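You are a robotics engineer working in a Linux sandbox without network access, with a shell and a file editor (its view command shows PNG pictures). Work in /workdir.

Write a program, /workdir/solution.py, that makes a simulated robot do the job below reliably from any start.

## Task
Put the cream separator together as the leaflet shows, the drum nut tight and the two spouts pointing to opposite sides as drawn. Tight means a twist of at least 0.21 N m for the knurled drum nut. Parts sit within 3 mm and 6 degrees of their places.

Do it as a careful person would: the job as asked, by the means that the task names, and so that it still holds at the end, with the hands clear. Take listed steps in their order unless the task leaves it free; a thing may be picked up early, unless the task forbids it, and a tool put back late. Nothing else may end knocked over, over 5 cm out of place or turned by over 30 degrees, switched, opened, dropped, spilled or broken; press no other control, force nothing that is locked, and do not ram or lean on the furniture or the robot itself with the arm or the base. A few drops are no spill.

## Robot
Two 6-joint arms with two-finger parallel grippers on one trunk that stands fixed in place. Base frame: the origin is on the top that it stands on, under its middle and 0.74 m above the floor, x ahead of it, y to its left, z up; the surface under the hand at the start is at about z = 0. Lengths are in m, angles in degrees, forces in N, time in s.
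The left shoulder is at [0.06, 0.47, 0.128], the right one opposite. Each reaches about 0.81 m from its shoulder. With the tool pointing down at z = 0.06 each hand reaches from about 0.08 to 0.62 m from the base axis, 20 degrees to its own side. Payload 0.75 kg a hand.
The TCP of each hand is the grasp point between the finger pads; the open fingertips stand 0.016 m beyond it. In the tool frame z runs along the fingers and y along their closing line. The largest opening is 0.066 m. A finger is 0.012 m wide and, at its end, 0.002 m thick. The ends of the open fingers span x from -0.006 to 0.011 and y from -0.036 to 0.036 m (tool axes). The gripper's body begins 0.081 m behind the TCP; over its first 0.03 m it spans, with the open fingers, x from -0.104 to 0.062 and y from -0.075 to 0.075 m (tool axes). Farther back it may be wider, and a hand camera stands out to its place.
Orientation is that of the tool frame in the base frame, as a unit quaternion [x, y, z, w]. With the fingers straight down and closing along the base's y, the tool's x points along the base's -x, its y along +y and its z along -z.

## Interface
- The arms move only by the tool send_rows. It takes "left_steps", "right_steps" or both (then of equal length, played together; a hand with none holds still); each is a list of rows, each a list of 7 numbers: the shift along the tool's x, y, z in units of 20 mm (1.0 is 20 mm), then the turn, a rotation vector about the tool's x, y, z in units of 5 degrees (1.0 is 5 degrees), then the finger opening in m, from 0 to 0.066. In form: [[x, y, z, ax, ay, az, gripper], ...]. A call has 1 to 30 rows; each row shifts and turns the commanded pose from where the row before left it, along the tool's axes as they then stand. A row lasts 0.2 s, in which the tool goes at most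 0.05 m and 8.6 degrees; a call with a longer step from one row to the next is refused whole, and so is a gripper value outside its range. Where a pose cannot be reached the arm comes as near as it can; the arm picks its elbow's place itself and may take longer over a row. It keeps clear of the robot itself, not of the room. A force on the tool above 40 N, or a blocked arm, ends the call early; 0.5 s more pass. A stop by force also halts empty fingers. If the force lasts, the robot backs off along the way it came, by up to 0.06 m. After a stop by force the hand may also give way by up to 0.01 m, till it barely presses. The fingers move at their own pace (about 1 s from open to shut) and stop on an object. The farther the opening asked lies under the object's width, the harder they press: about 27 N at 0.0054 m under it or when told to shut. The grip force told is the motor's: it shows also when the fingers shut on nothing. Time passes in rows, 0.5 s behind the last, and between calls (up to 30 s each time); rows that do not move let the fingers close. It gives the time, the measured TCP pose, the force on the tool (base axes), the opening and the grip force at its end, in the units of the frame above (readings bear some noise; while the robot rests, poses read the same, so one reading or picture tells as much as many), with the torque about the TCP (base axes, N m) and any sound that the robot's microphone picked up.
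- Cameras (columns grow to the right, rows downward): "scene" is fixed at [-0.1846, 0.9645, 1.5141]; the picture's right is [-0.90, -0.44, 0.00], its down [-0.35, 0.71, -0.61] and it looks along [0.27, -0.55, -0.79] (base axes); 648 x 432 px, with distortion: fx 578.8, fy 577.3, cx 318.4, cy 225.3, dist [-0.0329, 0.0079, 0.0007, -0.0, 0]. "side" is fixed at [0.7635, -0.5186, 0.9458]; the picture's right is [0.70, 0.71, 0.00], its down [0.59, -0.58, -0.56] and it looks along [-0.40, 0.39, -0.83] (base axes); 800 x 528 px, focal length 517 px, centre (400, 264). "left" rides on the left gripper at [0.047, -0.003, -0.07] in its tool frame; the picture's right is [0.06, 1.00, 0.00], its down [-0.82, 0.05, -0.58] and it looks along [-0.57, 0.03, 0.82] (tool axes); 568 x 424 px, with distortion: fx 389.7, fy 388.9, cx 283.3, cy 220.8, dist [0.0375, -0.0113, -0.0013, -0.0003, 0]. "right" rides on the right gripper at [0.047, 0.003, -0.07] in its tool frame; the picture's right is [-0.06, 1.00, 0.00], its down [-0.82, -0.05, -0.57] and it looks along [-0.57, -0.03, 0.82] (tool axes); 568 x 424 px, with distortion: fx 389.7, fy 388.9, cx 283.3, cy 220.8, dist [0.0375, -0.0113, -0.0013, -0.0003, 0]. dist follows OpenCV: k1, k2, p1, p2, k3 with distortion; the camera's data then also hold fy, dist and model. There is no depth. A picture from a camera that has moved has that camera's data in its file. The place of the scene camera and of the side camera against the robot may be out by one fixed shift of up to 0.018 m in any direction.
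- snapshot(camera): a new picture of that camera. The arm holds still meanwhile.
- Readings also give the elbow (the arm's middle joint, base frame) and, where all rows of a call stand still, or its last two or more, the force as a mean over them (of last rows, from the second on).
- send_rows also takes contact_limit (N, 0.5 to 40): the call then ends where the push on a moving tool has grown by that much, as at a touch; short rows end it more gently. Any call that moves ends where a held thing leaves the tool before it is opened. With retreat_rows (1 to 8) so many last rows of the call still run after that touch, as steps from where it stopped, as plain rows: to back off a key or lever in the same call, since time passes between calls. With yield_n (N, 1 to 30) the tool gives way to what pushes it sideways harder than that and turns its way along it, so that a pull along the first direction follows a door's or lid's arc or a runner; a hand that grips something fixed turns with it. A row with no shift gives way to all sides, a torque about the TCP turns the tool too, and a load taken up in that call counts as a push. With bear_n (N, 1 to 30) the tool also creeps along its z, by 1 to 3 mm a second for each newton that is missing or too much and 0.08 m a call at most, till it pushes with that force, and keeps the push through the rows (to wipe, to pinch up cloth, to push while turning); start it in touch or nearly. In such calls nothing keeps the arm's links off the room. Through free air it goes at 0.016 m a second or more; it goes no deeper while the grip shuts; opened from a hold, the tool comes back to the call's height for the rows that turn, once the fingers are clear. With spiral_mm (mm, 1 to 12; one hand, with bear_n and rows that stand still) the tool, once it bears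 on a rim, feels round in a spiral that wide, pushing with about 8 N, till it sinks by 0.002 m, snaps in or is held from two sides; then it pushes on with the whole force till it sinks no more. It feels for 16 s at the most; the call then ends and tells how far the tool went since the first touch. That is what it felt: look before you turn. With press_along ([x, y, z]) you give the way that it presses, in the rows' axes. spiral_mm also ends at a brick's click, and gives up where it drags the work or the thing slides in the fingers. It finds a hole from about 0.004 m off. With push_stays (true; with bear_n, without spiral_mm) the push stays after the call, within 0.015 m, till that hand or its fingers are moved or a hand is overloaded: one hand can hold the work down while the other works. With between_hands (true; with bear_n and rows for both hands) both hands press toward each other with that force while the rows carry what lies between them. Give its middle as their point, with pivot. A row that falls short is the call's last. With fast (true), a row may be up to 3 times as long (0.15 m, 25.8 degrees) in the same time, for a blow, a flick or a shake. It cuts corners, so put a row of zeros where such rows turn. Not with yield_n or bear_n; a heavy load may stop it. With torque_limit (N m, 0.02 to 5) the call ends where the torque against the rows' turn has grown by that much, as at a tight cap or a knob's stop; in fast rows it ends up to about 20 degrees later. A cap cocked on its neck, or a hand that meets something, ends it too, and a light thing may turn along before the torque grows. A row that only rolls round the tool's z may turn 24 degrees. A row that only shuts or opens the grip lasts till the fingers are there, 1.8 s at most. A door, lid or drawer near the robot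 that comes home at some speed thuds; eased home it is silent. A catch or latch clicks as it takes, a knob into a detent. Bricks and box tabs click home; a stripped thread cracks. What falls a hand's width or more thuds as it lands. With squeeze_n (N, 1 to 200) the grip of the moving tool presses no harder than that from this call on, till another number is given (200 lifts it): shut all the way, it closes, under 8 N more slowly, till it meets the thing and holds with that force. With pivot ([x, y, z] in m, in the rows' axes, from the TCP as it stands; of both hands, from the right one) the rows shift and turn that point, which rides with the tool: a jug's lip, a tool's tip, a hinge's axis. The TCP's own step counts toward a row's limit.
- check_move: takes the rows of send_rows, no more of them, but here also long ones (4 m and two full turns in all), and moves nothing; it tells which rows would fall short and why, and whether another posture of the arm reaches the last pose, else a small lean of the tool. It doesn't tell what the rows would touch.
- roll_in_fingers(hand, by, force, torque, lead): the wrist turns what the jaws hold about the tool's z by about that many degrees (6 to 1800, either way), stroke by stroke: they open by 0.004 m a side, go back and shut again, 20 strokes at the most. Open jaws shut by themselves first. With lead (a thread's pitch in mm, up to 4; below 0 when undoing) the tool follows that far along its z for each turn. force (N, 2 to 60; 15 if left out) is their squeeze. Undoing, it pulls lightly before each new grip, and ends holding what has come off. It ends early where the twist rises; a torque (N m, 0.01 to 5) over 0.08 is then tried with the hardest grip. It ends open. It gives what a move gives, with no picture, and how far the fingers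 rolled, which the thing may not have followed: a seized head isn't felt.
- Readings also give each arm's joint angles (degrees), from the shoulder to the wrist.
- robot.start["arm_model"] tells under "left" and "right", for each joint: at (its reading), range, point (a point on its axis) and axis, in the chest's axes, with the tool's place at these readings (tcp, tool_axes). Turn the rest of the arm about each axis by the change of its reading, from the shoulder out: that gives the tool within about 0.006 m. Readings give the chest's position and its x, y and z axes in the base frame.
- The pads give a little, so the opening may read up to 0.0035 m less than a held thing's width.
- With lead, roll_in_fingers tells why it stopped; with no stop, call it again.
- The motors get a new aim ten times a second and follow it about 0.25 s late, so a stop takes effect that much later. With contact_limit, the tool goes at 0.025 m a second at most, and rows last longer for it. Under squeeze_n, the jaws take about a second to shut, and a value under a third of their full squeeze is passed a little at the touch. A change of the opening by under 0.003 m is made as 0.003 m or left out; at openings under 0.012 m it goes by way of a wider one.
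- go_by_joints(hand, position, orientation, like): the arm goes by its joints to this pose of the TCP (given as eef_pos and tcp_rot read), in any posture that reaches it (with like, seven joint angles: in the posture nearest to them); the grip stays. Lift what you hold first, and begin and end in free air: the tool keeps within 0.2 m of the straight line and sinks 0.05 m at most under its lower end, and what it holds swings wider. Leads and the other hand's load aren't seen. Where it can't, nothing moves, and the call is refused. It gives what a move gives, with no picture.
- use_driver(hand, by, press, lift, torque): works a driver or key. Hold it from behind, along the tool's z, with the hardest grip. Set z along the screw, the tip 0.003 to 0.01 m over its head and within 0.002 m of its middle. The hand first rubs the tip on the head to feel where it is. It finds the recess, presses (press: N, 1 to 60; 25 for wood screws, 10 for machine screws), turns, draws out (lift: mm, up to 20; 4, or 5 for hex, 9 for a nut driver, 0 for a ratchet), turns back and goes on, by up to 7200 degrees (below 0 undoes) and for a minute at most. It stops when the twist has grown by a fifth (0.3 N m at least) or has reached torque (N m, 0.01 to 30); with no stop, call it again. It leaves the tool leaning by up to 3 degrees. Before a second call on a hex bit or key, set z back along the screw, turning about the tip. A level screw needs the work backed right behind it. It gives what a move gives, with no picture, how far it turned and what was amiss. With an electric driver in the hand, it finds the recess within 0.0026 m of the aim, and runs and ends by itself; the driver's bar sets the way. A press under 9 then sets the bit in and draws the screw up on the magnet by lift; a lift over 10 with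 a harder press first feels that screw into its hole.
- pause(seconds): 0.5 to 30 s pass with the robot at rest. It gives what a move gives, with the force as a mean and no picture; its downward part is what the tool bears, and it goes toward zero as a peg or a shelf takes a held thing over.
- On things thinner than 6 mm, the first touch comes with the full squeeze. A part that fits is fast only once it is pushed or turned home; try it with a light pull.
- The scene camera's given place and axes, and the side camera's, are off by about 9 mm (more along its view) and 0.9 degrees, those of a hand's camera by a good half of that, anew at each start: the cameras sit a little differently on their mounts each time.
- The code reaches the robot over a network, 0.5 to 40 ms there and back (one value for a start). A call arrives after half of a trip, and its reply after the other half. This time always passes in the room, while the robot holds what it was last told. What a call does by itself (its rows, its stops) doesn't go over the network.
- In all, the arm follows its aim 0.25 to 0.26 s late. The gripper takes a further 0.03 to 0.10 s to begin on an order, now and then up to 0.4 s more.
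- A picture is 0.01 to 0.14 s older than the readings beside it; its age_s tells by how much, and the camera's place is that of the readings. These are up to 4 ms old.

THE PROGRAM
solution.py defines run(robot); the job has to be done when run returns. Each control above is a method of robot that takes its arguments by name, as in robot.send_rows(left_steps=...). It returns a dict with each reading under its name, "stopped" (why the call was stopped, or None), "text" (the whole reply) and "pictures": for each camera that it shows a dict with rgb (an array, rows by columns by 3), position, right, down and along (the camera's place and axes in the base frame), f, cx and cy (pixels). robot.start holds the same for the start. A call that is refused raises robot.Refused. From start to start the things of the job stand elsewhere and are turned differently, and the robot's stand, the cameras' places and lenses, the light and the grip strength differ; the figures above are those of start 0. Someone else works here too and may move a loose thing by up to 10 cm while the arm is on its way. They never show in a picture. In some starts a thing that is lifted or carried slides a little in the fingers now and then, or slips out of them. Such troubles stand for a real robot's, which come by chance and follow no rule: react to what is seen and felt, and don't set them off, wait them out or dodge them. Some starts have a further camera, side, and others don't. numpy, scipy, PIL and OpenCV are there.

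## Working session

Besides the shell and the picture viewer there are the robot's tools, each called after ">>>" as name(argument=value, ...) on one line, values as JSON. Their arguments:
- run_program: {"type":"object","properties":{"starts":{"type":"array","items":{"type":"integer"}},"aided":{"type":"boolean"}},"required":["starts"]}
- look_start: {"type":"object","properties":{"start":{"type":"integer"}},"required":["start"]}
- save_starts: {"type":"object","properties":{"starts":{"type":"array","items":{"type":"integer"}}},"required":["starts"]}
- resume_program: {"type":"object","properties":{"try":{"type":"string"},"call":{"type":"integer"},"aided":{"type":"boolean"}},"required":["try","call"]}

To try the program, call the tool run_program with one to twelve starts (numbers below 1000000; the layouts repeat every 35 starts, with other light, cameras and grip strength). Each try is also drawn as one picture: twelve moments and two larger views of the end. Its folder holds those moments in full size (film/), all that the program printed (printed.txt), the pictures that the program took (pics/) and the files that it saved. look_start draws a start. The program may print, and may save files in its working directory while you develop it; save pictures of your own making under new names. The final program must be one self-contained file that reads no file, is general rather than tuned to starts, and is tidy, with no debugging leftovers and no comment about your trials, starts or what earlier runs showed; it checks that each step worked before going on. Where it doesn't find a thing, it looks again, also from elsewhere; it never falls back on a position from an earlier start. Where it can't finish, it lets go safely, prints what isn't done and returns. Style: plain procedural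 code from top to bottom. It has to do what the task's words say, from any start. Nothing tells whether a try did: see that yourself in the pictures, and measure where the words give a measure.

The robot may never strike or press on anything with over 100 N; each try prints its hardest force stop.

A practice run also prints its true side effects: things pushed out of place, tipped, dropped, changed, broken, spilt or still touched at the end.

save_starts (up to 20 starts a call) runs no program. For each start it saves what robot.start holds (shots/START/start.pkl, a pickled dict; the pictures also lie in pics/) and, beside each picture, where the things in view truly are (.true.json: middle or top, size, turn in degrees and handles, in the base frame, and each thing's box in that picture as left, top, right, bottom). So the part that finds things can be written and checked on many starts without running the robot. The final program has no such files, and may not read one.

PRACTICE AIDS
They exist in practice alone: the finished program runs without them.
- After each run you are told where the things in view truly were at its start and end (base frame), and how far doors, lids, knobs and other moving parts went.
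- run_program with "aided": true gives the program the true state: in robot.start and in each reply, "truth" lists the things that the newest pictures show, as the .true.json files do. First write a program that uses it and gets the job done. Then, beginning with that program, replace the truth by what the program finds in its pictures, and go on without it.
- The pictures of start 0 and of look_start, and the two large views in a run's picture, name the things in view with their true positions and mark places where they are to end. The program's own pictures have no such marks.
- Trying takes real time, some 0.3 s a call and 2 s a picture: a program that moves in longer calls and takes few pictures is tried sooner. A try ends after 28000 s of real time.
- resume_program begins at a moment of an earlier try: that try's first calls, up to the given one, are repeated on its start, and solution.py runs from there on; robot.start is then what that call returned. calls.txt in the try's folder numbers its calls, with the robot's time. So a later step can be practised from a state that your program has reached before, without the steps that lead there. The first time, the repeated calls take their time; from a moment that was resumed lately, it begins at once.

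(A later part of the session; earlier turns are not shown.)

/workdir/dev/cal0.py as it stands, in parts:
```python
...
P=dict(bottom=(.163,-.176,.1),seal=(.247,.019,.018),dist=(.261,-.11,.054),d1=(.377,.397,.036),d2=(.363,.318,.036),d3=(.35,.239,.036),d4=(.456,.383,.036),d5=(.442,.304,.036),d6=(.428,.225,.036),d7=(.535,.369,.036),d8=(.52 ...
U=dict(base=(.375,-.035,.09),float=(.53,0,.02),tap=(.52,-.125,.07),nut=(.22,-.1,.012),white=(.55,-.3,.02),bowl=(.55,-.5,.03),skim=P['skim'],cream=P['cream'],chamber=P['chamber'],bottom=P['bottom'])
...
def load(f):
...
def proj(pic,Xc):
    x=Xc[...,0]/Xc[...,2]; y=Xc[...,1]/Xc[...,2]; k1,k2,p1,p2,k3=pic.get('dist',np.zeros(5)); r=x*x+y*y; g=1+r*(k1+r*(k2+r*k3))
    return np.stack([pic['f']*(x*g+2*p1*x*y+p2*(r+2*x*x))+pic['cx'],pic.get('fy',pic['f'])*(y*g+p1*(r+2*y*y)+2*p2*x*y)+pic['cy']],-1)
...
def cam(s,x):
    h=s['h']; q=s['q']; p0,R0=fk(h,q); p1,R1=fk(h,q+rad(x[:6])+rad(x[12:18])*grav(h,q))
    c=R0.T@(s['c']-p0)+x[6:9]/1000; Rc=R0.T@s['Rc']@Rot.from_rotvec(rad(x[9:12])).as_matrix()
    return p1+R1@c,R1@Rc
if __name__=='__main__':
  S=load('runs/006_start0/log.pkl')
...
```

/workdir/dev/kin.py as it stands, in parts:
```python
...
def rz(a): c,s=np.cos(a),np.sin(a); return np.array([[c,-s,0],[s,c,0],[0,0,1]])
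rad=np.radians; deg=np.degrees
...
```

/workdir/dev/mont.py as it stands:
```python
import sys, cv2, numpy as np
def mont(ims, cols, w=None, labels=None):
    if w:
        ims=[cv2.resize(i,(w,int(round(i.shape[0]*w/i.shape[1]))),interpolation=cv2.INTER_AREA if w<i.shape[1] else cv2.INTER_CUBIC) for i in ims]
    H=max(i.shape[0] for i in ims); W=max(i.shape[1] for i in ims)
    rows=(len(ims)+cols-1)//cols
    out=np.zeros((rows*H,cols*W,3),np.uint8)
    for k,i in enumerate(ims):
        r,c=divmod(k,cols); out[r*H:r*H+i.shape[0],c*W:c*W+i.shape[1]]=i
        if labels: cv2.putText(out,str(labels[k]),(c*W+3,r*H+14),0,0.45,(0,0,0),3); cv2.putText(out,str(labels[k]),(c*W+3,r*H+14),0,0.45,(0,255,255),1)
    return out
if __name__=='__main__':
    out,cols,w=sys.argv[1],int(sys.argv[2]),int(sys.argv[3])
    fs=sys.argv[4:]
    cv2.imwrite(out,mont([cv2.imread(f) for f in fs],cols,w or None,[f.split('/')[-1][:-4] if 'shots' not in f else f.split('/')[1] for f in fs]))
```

```bash
cd /workdir; cat > dev/crop.py <<'EOF'
import cv2,sys,pickle
sys.path.insert(0,'dev')
from mont import mont
L=[l for l in pickle.load(open('runs/006_start70/log.pkl','rb')) if l['kind']=='snap']
L=[l for l in pickle.load(open('runs/006_start0/log.pkl','rb')) if l['kind']=='snap']
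def cr(i,x,y,s):
    im=cv2.rotate(L[i]['pic']['rgb'][:,:,::-1],cv2.ROTATE_180); x%=568;y%=424
    return cv2.resize(cv2.getRectSubPix(im,(s,s),(x,y)),(440,440),interpolation=cv2.INTER_CUBIC)
cv2.imwrite('dev/v/a.png',mont([cr(*a) for a in [(26,1525,100,200),(26,1530,55,100),(16,925,490,130),(8,1500,1200,140),(3,260,670,130),(34,955,1380,110),(35,1639,1600,90),(26,1368,100,70),(21,283,1480,110),(21,478,1570,100),(33,329,1550,140),(30,299,1133,100),(10,815,1490,190),(13,815,260,190),(16,855,664,190),(35,1430,1575,150)]],4))
EOF
python3 dev/crop.py
```

```text
(no output)
```

View /workdir/dev/v/a.png

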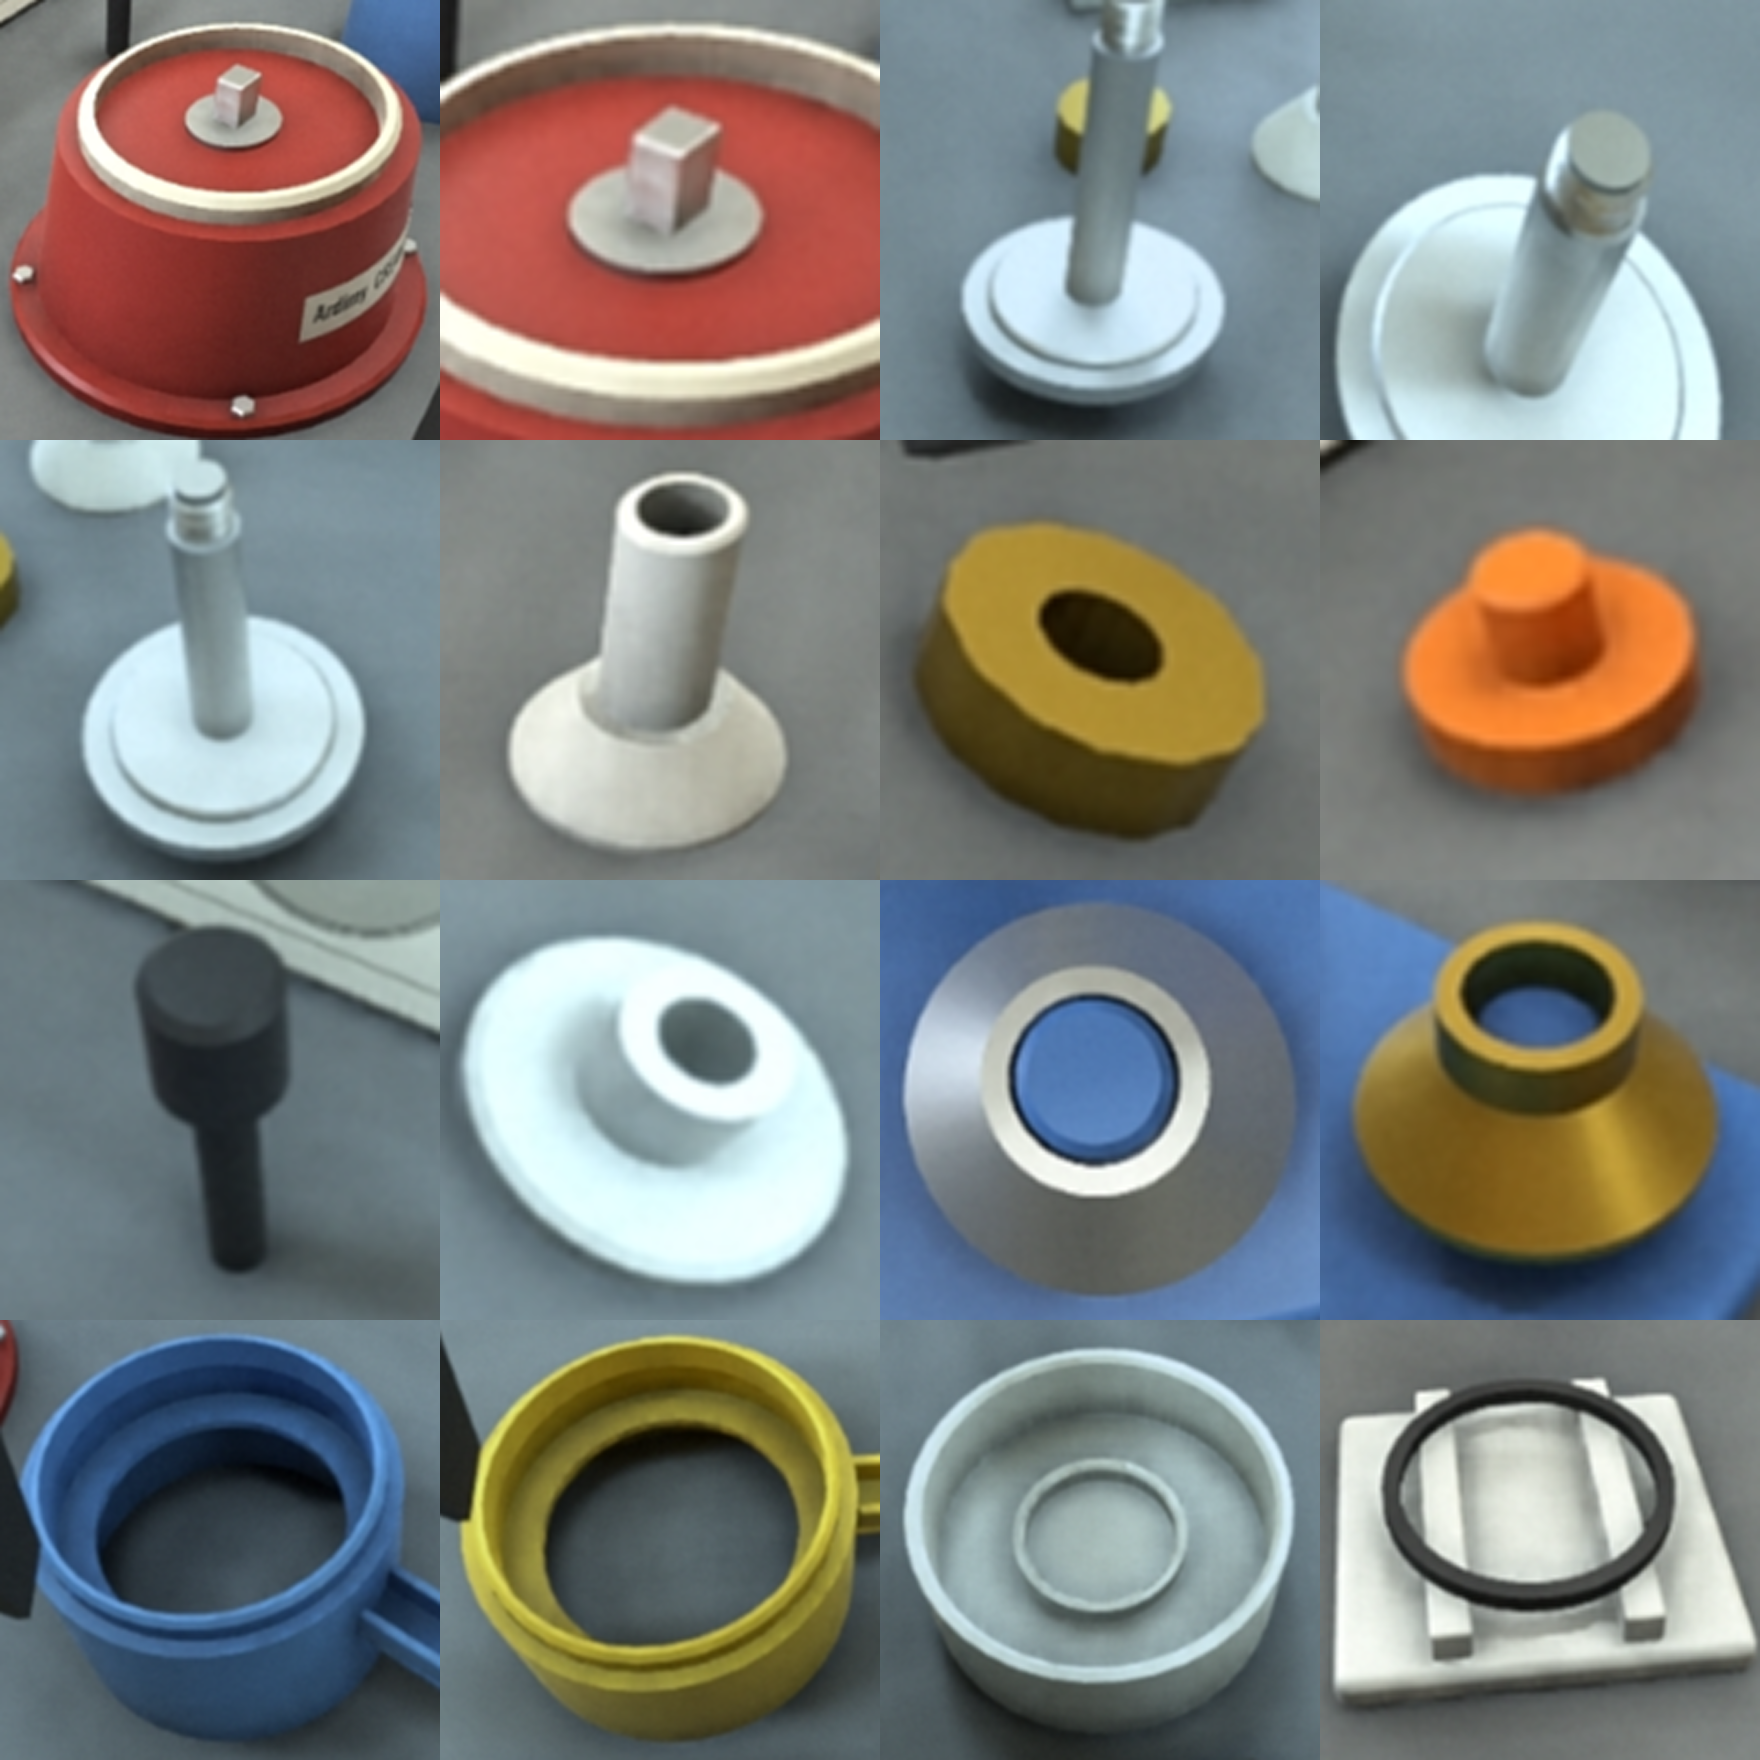

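```bash
cd /workdir; cat > dev/acc.py <<'EOF'
import sys; sys.path.insert(0,'dev')
from cal0 import *
from mont import mont
S=load('runs/006_start0/log.pkl'); x=pickle.load(open('dev/x0.pkl','rb'))
X=dict(P); X.update({k:np.array(v)+x[36+3*i:39+3*i]/1000 for i,(k,v) in enumerate(U.items())})
for k in('cream','chamber','skim'): X[k][2]=P[k][2]
def acc(name,views,rmax,zmax):
    rr,zz=np.meshgrid(np.arange(2,rmax,0.25),np.arange(-2,zmax,0.5)); A=0
    for i,n,u,v in obs:
        if n!=name or i not in views: continue
        s=S[i]; c,Rc=cam(s,x[:18] if s['h']=='right' else x[18:36]); top=np.array(X[n],float)
        sh=np.array([u,v])-proj(s['pic'],Rc.T@(top-c))
        if name in('skim','cream','chamber'): sh*=0; top[:2]=top[:2]
        im=cv2.GaussianBlur(np.sqrt(s['pic']['rgb'].astype(np.float32)),(0,0),0.7); gx=cv2.Sobel(im,-1,1,0); gy=cv2.Sobel(im,-1,0,1)
        for a in np.arange(0,6.28,0.05):
            f=lambda a:proj(s['pic'],(np.stack([top[0]+rr/1000*np.cos(a),top[1]+rr/1000*np.sin(a),zz/1000],-1)-c)@Rc)+sh
            p=f(a); t=f(a+.01)-p; t/=np.linalg.norm(t,axis=-1,keepdims=True); m=p.astype(np.float32)
            ax=cv2.remap(gx,m,None,1); ay=cv2.remap(gy,m,None,1)
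            A=A+np.minimum(np.maximum(np.linalg.norm(ax*t[...,1:]-ay*t[...,:1],axis=-1)-2*np.linalg.norm(ax*t[...,:1]+ay*t[...,1:],axis=-1),0),6)
    from scipy.ndimage import maximum_filter
    pk=(A==maximum_filter(A,(7,7)))&(A>0.3*A.max())
    print(name,sorted([(float(rr[i,j]),float(zz[i,j]),int(100*A[i,j]/A.max())) for i,j in zip(*np.nonzero(pk))],key=lambda t:-t[2])[:14])
for a in [('base',[0,1,26,6],85,90),('bottom',[2,3,4,8],38,105),('dist',[7,8,9,34],30,60),('nut',[6,7,8,9,35],22,20),('float',[0,26,27],25,28),('tap',[21,22,10],14,85),('white',[19,20,21,12],32,32),('d2',[31,33,32],30,40),('brass',[29,30],30,48),('hood',[26,27,28],36,66),('seal',[5,6,34,35],34,24),('skim',[10],55,72),('cream',[13],55,58),('chamber',[16],55,42),('bowl',[23,24,20],95,90)]: acc(*a)
EOF
python3 dev/acc.py
```

```text
base [(41.75, 72.5, 100), (47.0, 71.0, 99), (14.75, 68.0, 87), (44.0, 74.0, 82), (53.0, 65.5, 80), (41.0, 66.5, 75), (4.75, 81.5, 65), (72.75, 5.0, 61), (62.0, 8.0, 36), (54.5, 58.5, 35), (4.5, 67.5, 35), (5.75, 69.0, 35), (32.5, 78.0, 35), (56.5, 45.0, 31)]
bottom [(32.5, 21.0, 100), (4.75, 101.0, 77), (24.5, 23.5, 55), (26.0, 20.0, 54), (7.5, 88.0, 52), (7.0, 24.0, 48), (29.5, 9.5, 36), (28.25, 7.0, 35), (26.75, 8.0, 34), (26.75, 12.5, 33)]
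dist [(7.0, 53.0, 100), (7.0, 53.5, 100), (7.25, 53.5, 100), (7.25, 54.0, 100), (7.5, 54.0, 100), (25.5, 2.0, 88), (10.0, 53.5, 83), (13.5, 14.5, 32), (9.75, 14.0, 31)]
nut [(6.0, 14.0, 100), (6.25, 14.0, 100), (6.0, 14.5, 100), (6.25, 14.5, 100), (6.5, 14.5, 100), (6.0, 15.0, 100), (6.25, 15.0, 100), (6.5, 15.0, 100), (16.0, 14.5, 99), (15.75, -0.5, 52)]
float [(20.0, 10.5, 100), (7.5, 23.5, 83), (7.75, 10.0, 69), (23.75, 5.5, 59), (20.0, 2.0, 55), (13.25, 3.5, 38), (2.0, 18.5, 33), (9.5, 0.5, 32), (8.0, -0.5, 31)]
tap [(11.0, 81.0, 100), (5.5, 1.0, 71), (10.75, 60.0, 51)]
white [(6.0, 28.5, 100), (6.25, 28.5, 100), (6.25, 29.0, 100), (26.0, 6.0, 89), (11.0, 29.0, 67), (8.75, 24.5, 61), (10.0, 6.0, 52), (8.25, 31.5, 52), (29.0, 0.5, 44), (17.75, 19.0, 41), (16.25, 21.0, 33), (15.5, 15.5, 32), (2.75, 16.0, 30)]
d2 [(10.5, 36.0, 100), (10.5, 36.5, 100), (10.5, 37.0, 100), (13.75, 37.0, 89), (25.5, 23.5, 85), (13.5, 5.0, 30)]
brass [(10.5, 44.0, 100), (25.25, 22.5, 87), (13.5, 43.5, 86), (8.0, 38.5, 83), (15.25, 39.0, 64), (14.0, 36.0, 63), (10.75, 34.0, 47), (9.5, 32.0, 44), (22.25, 8.5, 35), (12.0, 29.0, 31)]
hood [(7.25, 61.5, 100), (7.5, 61.5, 100), (7.0, 62.0, 100), (7.25, 62.0, 100), (7.5, 62.0, 100), (6.75, 62.5, 100), (7.0, 62.5, 100), (7.25, 62.5, 100), (7.5, 62.5, 100), (6.75, 63.0, 100), (7.0, 63.0, 100), (7.25, 63.0, 100), (7.5, 63.0, 100), (7.5, 63.5, 100)]
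seal [(30.0, 18.5, 100), (25.75, 20.5, 99), (30.25, 22.5, 99), (28.5, 16.0, 89), (26.5, 11.0, 53), (23.75, 14.5, 53), (21.0, 8.0, 37), (18.25, 5.0, 33), (24.0, 2.5, 32)]
skim [(45.0, 65.5, 100), (43.5, 70.0, 93), (42.5, 68.5, 92), (34.25, 41.0, 90), (36.0, 38.5, 89), (42.5, 58.0, 83), (47.75, 64.0, 83), (44.0, 56.5, 78), (50.0, 60.0, 77), (38.25, 33.5, 71), (38.75, 50.0, 69), (40.5, 48.0, 68), (47.0, 53.0, 61), (43.5, 44.5, 60)]
cream [(44.5, 53.5, 100), (36.25, 21.0, 97), (45.25, 49.5, 94), (43.75, 41.5, 84), (51.25, 45.5, 84), (48.5, 50.0, 84), (44.75, 40.0, 83), (42.0, 44.0, 82), (42.75, 31.5, 74), (41.0, 34.0, 70), (45.25, 26.5, 69), (35.0, 8.0, 67), (39.0, 36.5, 67), (47.75, 35.5, 66)]
chamber [(50.5, 41.0, 100), (50.75, 41.0, 100), (50.0, 41.5, 100), (50.25, 41.5, 100), (50.5, 41.5, 100), (50.75, 41.5, 100), (46.25, 40.5, 99), (24.25, 23.5, 95), (22.5, 18.0, 88), (49.25, 36.5, 84), (21.5, 23.0, 82), (21.75, 15.0, 77), (24.5, 15.5, 66), (22.75, 26.5, 65)]
bowl [(6.75, 24.0, 100), (84.25, 69.0, 73), (9.25, 27.5, 66), (84.75, 72.0, 66), (87.5, 70.0, 63), (11.0, 25.0, 60), (85.0, 32.0, 59), (2.0, 29.5, 52), (2.0, 21.0, 49), (49.0, 6.0, 47), (79.5, 36.5, 44), (7.5, 4.5, 43), (9.5, 1.5, 41), (3.75, 11.5, 40)]
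```

```bash
cd /workdir; cat > dev/vis0.py <<'EOF'
import numpy as np, cv2
def outline(prof, eye, step):
    """prof (M,2) in m. Returns i,j,s,phi of visible edge points + P,T."""
    out=[]
    rho,az=np.hypot(eye[0],eye[1]),np.arctan2(eye[1],eye[0])
    for i,(r,z) in enumerate(prof):
        if r>1e-4:
            n=int(np.clip(2*np.pi*r/step,10,120)); phi=az+(np.arange(n)+.5)*2*np.pi/n
            out.append(np.c_[np.full(n,i),np.full(n,i),np.zeros(n),phi])
    for i in range(len(prof)-1):
        (r0,z0),(r1,z1)=prof[i],prof[i+1]
        if abs(z1-z0)>2.5e-3:
            c=(r0+(r1-r0)*(eye[2]-z0)/(z1-z0))/rho
            if abs(c)<1:
                n=int(max(1,np.hypot(r1-r0,z1-z0)*rho/np.linalg.norm(eye)/step)); s=(np.arange(n)+.5)/n
                for sg in(-1,1): out.append(np.c_[np.full(n,i),np.full(n,i+1),s,np.full(n,az+sg*np.arccos(c))])
    E=np.vstack(out); P,T=points(prof,E)
    ok=~hidden(prof,P,eye)
    return E[ok],P[ok],T[ok]
def points(prof,E):
    a,b=prof[E[:,0].astype(int)],prof[E[:,1].astype(int)]; rz=a+(b-a)*E[:,2:3]; c,s=np.cos(E[:,3]),np.sin(E[:,3])
    P=np.c_[rz[:,0]*c,rz[:,0]*s,rz[:,1]]; d=b-a
    T=np.where((E[:,0]==E[:,1])[:,None],np.c_[-s,c,0*c],np.c_[d[:,0]*c,d[:,0]*s,d[:,1]])
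    return P,T/np.linalg.norm(T,axis=1,keepdims=True)
def hidden(prof,P,eye):
    D=eye-P; D=D/np.linalg.norm(D,axis=1,keepdims=True)
    r0,z0=prof[:-1].T; dr,dz=np.diff(prof,axis=0).T
    t0=(z0-P[:,2:])/D[:,2:]; t1=dz/D[:,2:]
    x0,y0=P[:,:1]+t0*D[:,:1],P[:,1:2]+t0*D[:,1:2]; x1,y1=t1*D[:,:1],t1*D[:,1:2]
    A=x1*x1+y1*y1-dr*dr; B=x0*x1+y0*y1-r0*dr; C=x0*x0+y0*y0-r0*r0
    q=B*B-A*C; w=np.sqrt(np.maximum(q,0)); hit=np.zeros(A.shape,bool)
    for s in((-B+w)/(A+1e-30),(-B-w)/(A+1e-30)): hit|=(q>0)&(s>=0)&(s<=1)&(t0+s*t1>5e-4)
    return hit.any(1)
def prep(rgb): return cv2.GaussianBlur(np.sqrt(rgb.astype(np.float32)+4)*8,(0,0),0.6)
def edges(im,uv,nrm,sig):
    w=int(np.ceil(2.5*sig))+1; o=np.arange(-w,w+.1,.5); tg=nrm[:,::-1]*[1,-1]
    prof=sum(cv2.remap(im,(uv[:,None]+o[:,None]*nrm[:,None]+k*tg[:,None]).astype(np.float32),None,cv2.INTER_LINEAR) for k in(-1,0,1))/3
    g=np.linalg.norm(prof[:,2:]-prof[:,:-2],axis=2); o=o[1:-1]
    pk=(g[:,1:-1]>=g[:,2:])&(g[:,1:-1]>g[:,:-2])
    sc=np.where(pk,np.sqrt(g[:,1:-1])*np.exp(-.5*(o[1:-1]/sig)**2),0); k=sc.argmax(1)+1; i=np.arange(len(k))
    a,b,c=g[i,k-1],g[i,k],g[i,k+1]
    return o[k]+.25*(a-c)/np.minimum(a-2*b+c,-1e-6),np.where(sc.max(1)>0,b,0)
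EOF
cat > dev/geo.py <<'EOF'
import sys; sys.path.insert(0,'dev')
from cal0 import *
from vis0 import *
from mont import mont
import scipy.sparse as sp
from scipy.sparse.linalg import spsolve
PROF=dict(
 base=[(72.75,0),(72.75,4),(70,6),(62,6),(53.5,65),(47,66),(47,71),(44.5,73.5),(42,73),(41.5,66.5),(14.5,66.5),(14.5,68),(0,68)],
 bottom=[(15,0),(15,15),(32,15),(32,20),(25.5,20),(25,23),(7,23),(7,87),(5.5,88),(5.5,99),(4.5,100),(0,100)],
 dist=[(25,0),(25,1.5),(13,14),(10,14),(10,52.5),(9,54),(7.3,54),(7.3,0)],
 nut=[(16,0),(16,14),(6.2,14),(6.2,0)],
 float=[(20,0),(20,9),(7.5,9),(7.5,23),(0,23)],
 tap=[(5.5,0),(5.5,59),(11,59),(11,79),(9.5,80.5),(0,80.5)],
 white=[(26,0),(26,4),(25,5),(11,5),(11,28),(6.2,28),(6.2,5)],
 disc=[(25.5,0),(25.5,1.5),(13.75,15),(10.5,15),(10.5,13)],
 brass=[(25.5,0),(25.5,1.5),(13.7,15),(13.7,23),(10.5,23),(10.5,13)],
 hood=[(31,0),(31,38),(17,52),(17,62),(7.3,62),(7.3,55)],
 seal=[(30,1),(30,3),(26,3),(26,1)],
 skim=[(51,0),(51,60),(47,60),(47,65),(45,67),(43,67),(43,50),(36,44),(36,30)],
 cream=[(51,0),(51,46),(47,46),(47,51),(45,53),(43,53),(43,30),(36,21),(36,10)],
 chamber=[(51,0),(51,38),(46.5,38),(46.5,13),(24,13),(24,20),(21.5,20),(21.5,13),(0,13)],
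 bowl=[(46,0),(46,8),(87,40),(87,70),(84,70),(84,40),(45,12),(11,12),(11,25),(6.5,25),(6.5,10)])
PROF={k:np.array(v,float)/1000 for k,v in PROF.items()}
S=load('runs/006_start0/log.pkl')[:38]; x=pickle.load(open('dev/x0.pkl','rb'))
X=dict(P); X.update({k:np.array(v)+x[36+3*i:39+3*i]/1000 for i,(k,v) in enumerate(U.items())})
X['cream']=[.2625,-.4348];X['chamber']=P['chamber'];X['skim']=[.4095,-.2015];X['bottom']=P['bottom']
OBJ={n:dict(kind='disc' if n[0]=='d' and len(n)==2 else n,p=np.array([v[0],v[1],0.]),known=n in P and n not in('skim','cream')) for n,v in X.items()}
for n,o in OBJ.items():
    o['p'][2]=dict(disc=.021,brass=.021,seal=.016).get(o['kind'],0); o['p0']=o['p'].copy()
for h in('left','right'):
    m=np.percentile([s['pic']['rgb'].max(2) for s in S if s['h']==h],70,axis=0)<75
    m=cv2.dilate(m.astype(np.uint8),np.ones((9,9)))
    for s in S:
        if s['h']==h: s['mask']=m
for s in S:
    s['C'],s['Q']=cam(s,x[:18] if s['h']=='right' else x[18:36]); s['C0'],s['Q0']=s['C'].copy(),s['Q'].copy(); s['im']=prep(s['pic']['rgb'])
def visible(s,n,step=3):
    o=OBJ[n]; eye=s['C']-o['p']; d=np.linalg.norm(eye)
    if d>0.48 or (s['Q'].T@-eye)[2]<0.6*d: return None
    E,Pp,T=outline(PROF[o['kind']],eye,step*d/390); W=Pp+o['p']; ok=np.ones(len(W),bool)
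    for m,u in OBJ.items():
        if m!=n and np.linalg.norm(u['p']-o['p'])<0.25: ok&=~hidden(PROF[u['kind']],W-u['p'],s['C']-u['p'])
    uv=proj(s['pic'],(W-s['C'])@s['Q']); ok&=(uv[:,0]>4)&(uv[:,0]<563)&(uv[:,1]>4)&(uv[:,1]<419)
    ok[ok]&=s['mask'][uv[ok,1].astype(int),uv[ok,0].astype(int)]==0
    if ok.sum()<15: return None
    t=proj(s['pic'],(W+T*1e-4-s['C'])@s['Q'])-uv; t/=np.linalg.norm(t,axis=1,keepdims=True)
    return E[ok],W[ok],uv[ok],t[ok][:,::-1]*[1,-1]
def shift_init(i):
    s=S[i]; ob=[(n,u,v) for k,n,u,v in obs if k==i and n in P and n not in('skim','cream')]
    for it in range(3):
        A=[];b=[]
        for n,u,v in ob:
            f=lambda c:proj(s['pic'],(np.array(P[n])-c)@s['Q']); u0=f(s['C'])
            A.append(np.array([(f(s['C']+e*1e-3)-u0) for e in np.eye(3)]).T); b.append((u,v)-u0)
        if ob: s['C']=s['C']+np.linalg.lstsq(np.vstack(A+[np.eye(3)*.3]),np.r_[np.ravel(b),(s['C0']-s['C'])*300],rcond=None)[0]/1000
def step(sig,free):
    idx={};N=6*len(S)
    for n in OBJ: idx[n]=N; N+=3
    for k in PROF: idx['p'+k]=N; N+=PROF[k].size
    H=np.zeros((N,N)); g=np.zeros(N); rs=[]; cnt={k:np.zeros((len(v),3)) for k,v in PROF.items()}
    for i,s in enumerate(S):
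        for n,o in OBJ.items():
            v=visible(s,n)
            if v is None: continue
            E,W,uv,nr=v; off,st=edges(s['im'],uv,nr,sig)
            w=np.clip((st-2)/8,0,1)/(1+(off/(sig*.7))**2)**2*.3
            G=np.stack([((proj(s['pic'],(W+e*1e-4-s['C'])@s['Q'])-uv)*nr).sum(1)*10 for e in np.eye(3)],1)
            M=len(PROF[o['kind']]); Jp=np.zeros((len(E),M,2)); ar=np.arange(len(E)); gg=np.c_[G[:,0]*np.cos(E[:,3])+G[:,1]*np.sin(E[:,3]),G[:,2]]
            Jp[ar,E[:,0].astype(int)]+=gg*(1-E[:,2:3]); Jp[ar,E[:,1].astype(int)]+=gg*E[:,2:3]
            J=np.c_[-G,-np.cross((W-s['C'])*1000,G)*np.pi/180,G,Jp.reshape(len(E),-1)]
            ix=np.r_[6*i+np.arange(6),idx[n]+np.arange(3),idx['p'+o['kind']]+np.arange(2*M)]
            H[np.ix_(ix,ix)]+=J.T@(J*w[:,None]); g[ix]+=J.T@(w*off); rs.append(off[st>6])
            c=E[:,0]==E[:,1]; np.add.at(cnt[o['kind']],E[c,0].astype(int),np.c_[np.ones(c.sum()),(abs(off[c])<.8)&(st[c]>4),st[c]*(abs(off[c])<.8)])
        H[range(6*i,6*i+6),range(6*i,6*i+6)]+=np.r_[[1/25]*3,[1/.7]*3]; g[6*i:6*i+6]+=np.r_[(s['C0']-s['C'])*1000/25,deg(Rot.from_matrix(s['Q0']@s['Q'].T).as_rotvec())/.7]
    for n,o in OBJ.items():
        w=np.r_[[1/.1 if o['known'] else 1/100]*2,1e4]; ix=idx[n]+np.arange(3); H[ix,ix]+=w; g[ix]+=w*(o['p0']-o['p'])*1000
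    for k in PROF:
        w=np.full(PROF[k].shape,1/4. if free else 1e4); w[PROF0[k]==0]=1e4
        if k in('bottom','dist','disc','brass','hood','skim','cream','chamber'): w[PROF0[k][:,1]==PROF0[k][:,1].max(),1]+=30
        ix=idx['p'+k]+np.arange(w.size); H[ix,ix]+=w.ravel(); g[ix]+=(w*(PROF0[k]-PROF[k])).ravel()*1000
    d=np.linalg.solve(H,g)
    for i,s in enumerate(S): s['C']=s['C']+d[6*i:6*i+3]/1000; s['Q']=Rot.from_rotvec(rad(d[6*i+3:6*i+6])).as_matrix()@s['Q']
    for n,o in OBJ.items(): o['p']+=d[idx[n]:idx[n]+3]/1000
    for k in PROF: PROF[k]+=d[idx['p'+k]:idx['p'+k]+PROF[k].size].reshape(-1,2)/1000
    print(sig,free,'med',np.median(np.abs(np.concatenate(rs))),flush=True)
    return cnt,np.linalg.inv(H)
PROF0={k:v.copy() for k,v in PROF.items()}
def draw(i,n,size=440):
    s=S[i]; v=visible(s,n,2); uv=v[2]; lo,hi=uv.min(0),uv.max(0); c=(lo+hi)/2; k=size/((hi-lo).max()+14)
    A=np.array([[-k,0,size/2+k*c[0]],[0,-k,size/2+k*c[1]]]); im=cv2.warpAffine(s['pic']['rgb'][:,:,::-1],A,(size,size),flags=cv2.INTER_CUBIC)
    for p in uv@A[:,:2].T+A[:,2]: cv2.circle(im,tuple(int(round(a)) for a in p),1,(0,255,0) if n in('base','float') else (0,0,255),-1)
    return im
if __name__=='__main__':
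    for i in range(len(S)): shift_init(i)
    for sig,fr in [(4,0),(4,0),(3,0),(3,0),(2,1),(2,1),(1.5,1),(1.5,1),(1.5,1),(1,1),(1,1),(1,1),(1,1)]: cnt,Cov=step(sig,fr)
    for k,v in PROF.items(): print(k,' '.join(f'({r*1000:.1f},{z*1000:.1f}|{c[1]/max(c[0],1):.1f})' for (r,z),c in zip(v,cnt[k])))
    print({n:np.round(o['p'][:2]*1000,1).tolist() for n,o in OBJ.items()})
    cv2.imwrite('dev/v/a.png',mont([draw(*a) for a in [(26,'base'),(27,'hood'),(16,'bottom'),(23,'bowl'),(3,'bottom'),(34,'dist'),(24,'bowl'),(26,'float'),(21,'tap'),(15,'cream'),(33,'d2'),(30,'brass'),(10,'skim'),(13,'cream'),(16,'chamber'),(35,'seal')]],4))
    pickle.dump(([{k:s[k] for k in('h','c','Rc','p','R','q','C','Q','r')}|dict(cov=Cov[6*i:6*i+6,6*i:6*i+6]) for i,s in enumerate(S)],OBJ,PROF),open('dev/geo.pkl','wb'))
EOF
time python3 dev/geo.py
```

```text
4 0 med 1.3069987371563911
4 0 med 0.9309417977929115
3 0 med 0.6763380914926529
3 0 med 0.6120997555553913
2 1 med 0.5337599962949753
2 1 med 0.3378346115350723
1.5 1 med 0.2697709947824478
1.5 1 med 0.22743667662143707
1.5 1 med 0.2027568817138672
1 1 med 0.1886538565158844
1 1 med 0.1748644858598709
1 1 med 0.16906926035881042
1 1 med 0.16573379933834076
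base (71.9,0.0|0.9) (71.9,5.5|0.9) (69.9,7.9|0.5) (61.9,7.9|0.8) (52.9,64.8|0.8) (46.5,65.0|0.8) (46.6,69.9|0.9) (43.1,73.3|0.6) (41.7,71.8|0.9) (42.0,64.8|0.8) (14.1,66.9|0.8) (14.1,66.9|0.8) (0.0,68.0|0.0)
bottom (14.8,0.0|0.0) (15.0,15.0|0.0) (30.2,15.0|0.3) (32.1,21.2|0.9) (25.7,20.6|0.6) (24.7,23.5|0.7) (6.8,24.1|0.7) (6.9,87.0|0.7) (5.8,88.5|0.6) (4.9,100.1|0.8) (4.9,100.0|0.8) (0.0,100.0|0.0)
dist (23.0,0.0|0.9) (25.1,2.0|1.0) (13.4,15.6|0.6) (9.9,15.4|0.7) (10.1,53.0|0.9) (10.1,53.8|0.7) (7.0,54.1|1.0) (7.3,-0.0|1.0)
nut (15.8,0.0|1.0) (16.1,14.0|1.0) (6.0,14.1|1.0) (6.9,0.0|0.8)
float (18.7,0.0|0.8) (20.1,9.7|0.9) (7.6,9.6|0.9) (8.1,22.9|0.9) (0.0,23.0|0.0)
tap (5.0,0.0|0.7) (5.3,59.0|0.0) (10.6,59.4|0.8) (10.9,81.3|0.8) (10.9,81.3|0.8) (0.0,80.5|0.0)
white (23.1,0.0|0.4) (26.2,5.3|1.0) (26.2,5.3|1.0) (10.6,6.8|1.0) (11.2,27.5|0.8) (6.1,27.5|1.0) (6.2,5.0|0.0)
disc (24.6,0.0|0.6) (25.5,1.5|0.9) (13.8,14.9|1.0) (10.4,14.8|1.0) (10.4,14.8|1.0)
brass (24.1,0.0|0.9) (25.4,1.2|0.9) (13.7,14.3|1.0) (13.8,23.0|0.9) (10.3,23.1|1.0) (9.6,14.2|0.6)
hood (31.1,-0.0|0.4) (31.1,36.9|0.9) (17.9,52.0|1.0) (18.1,62.0|1.0) (7.2,62.0|1.0) (8.3,54.7|0.2)
seal (29.9,0.4|0.9) (30.2,2.4|0.7) (25.9,1.7|0.7) (26.2,0.8|0.9)
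skim (51.0,0.0|0.7) (50.9,59.9|0.9) (46.9,60.2|0.9) (46.5,65.4|0.8) (43.2,67.0|0.9) (43.2,66.9|0.9) (44.2,49.5|0.2) (35.6,38.9|0.7) (36.0,35.5|0.8)
cream (51.3,0.0|0.1) (50.0,46.8|0.4) (45.9,45.7|0.5) (46.0,51.6|0.5) (45.0,53.0|0.4) (42.7,53.0|0.4) (44.4,28.0|0.5) (35.9,20.4|0.3) (36.2,9.9|0.3)
chamber (50.8,-0.0|0.2) (51.2,38.0|0.3) (46.7,37.9|0.3) (46.2,14.3|0.3) (23.9,12.6|0.4) (24.2,20.5|0.4) (21.6,18.7|0.5) (21.9,12.5|0.4) (0.0,13.0|0.0)
bowl (47.0,-0.0|0.4) (46.0,8.0|0.0) (87.0,40.1|0.1) (87.5,71.5|0.7) (83.7,71.3|0.7) (84.1,38.0|0.3) (46.7,11.0|0.2) (10.9,12.2|0.3) (11.2,26.3|0.6) (7.3,26.4|0.7) (5.5,9.4|0.6)
{'bottom': [162.8, -175.9], 'seal': [247.3, 19.2], 'dist': [260.8, -110.2], 'd1': [377.2, 396.8], 'd2': [363.3, 317.9], 'd3': [349.6, 239.1], 'd4': [455.9, 383.0], 'd5': [442.1, 304.1], 'd6': [428.3, 225.3], 'd7': [534.8, 369.1], 'd8': [520.9, 290.3], 'brass': [507.1, 211.6], 'hood': [348.8, 113.6], 'skim': [410.1, -200.9], 'cream': [265.4, -434.5], 'chamber': [77.7, -301.0], 'base': [410.1, -20.3], 'float': [525.1, 39.2], 'tap': [535.2, -118.4], 'nut': [197.2, -89.6], 'white': [559.9, -245.7], 'bowl': [561.5, -478.2]}
real	0m8.360s
user	0m11.080s
sys	0m0.196s
```

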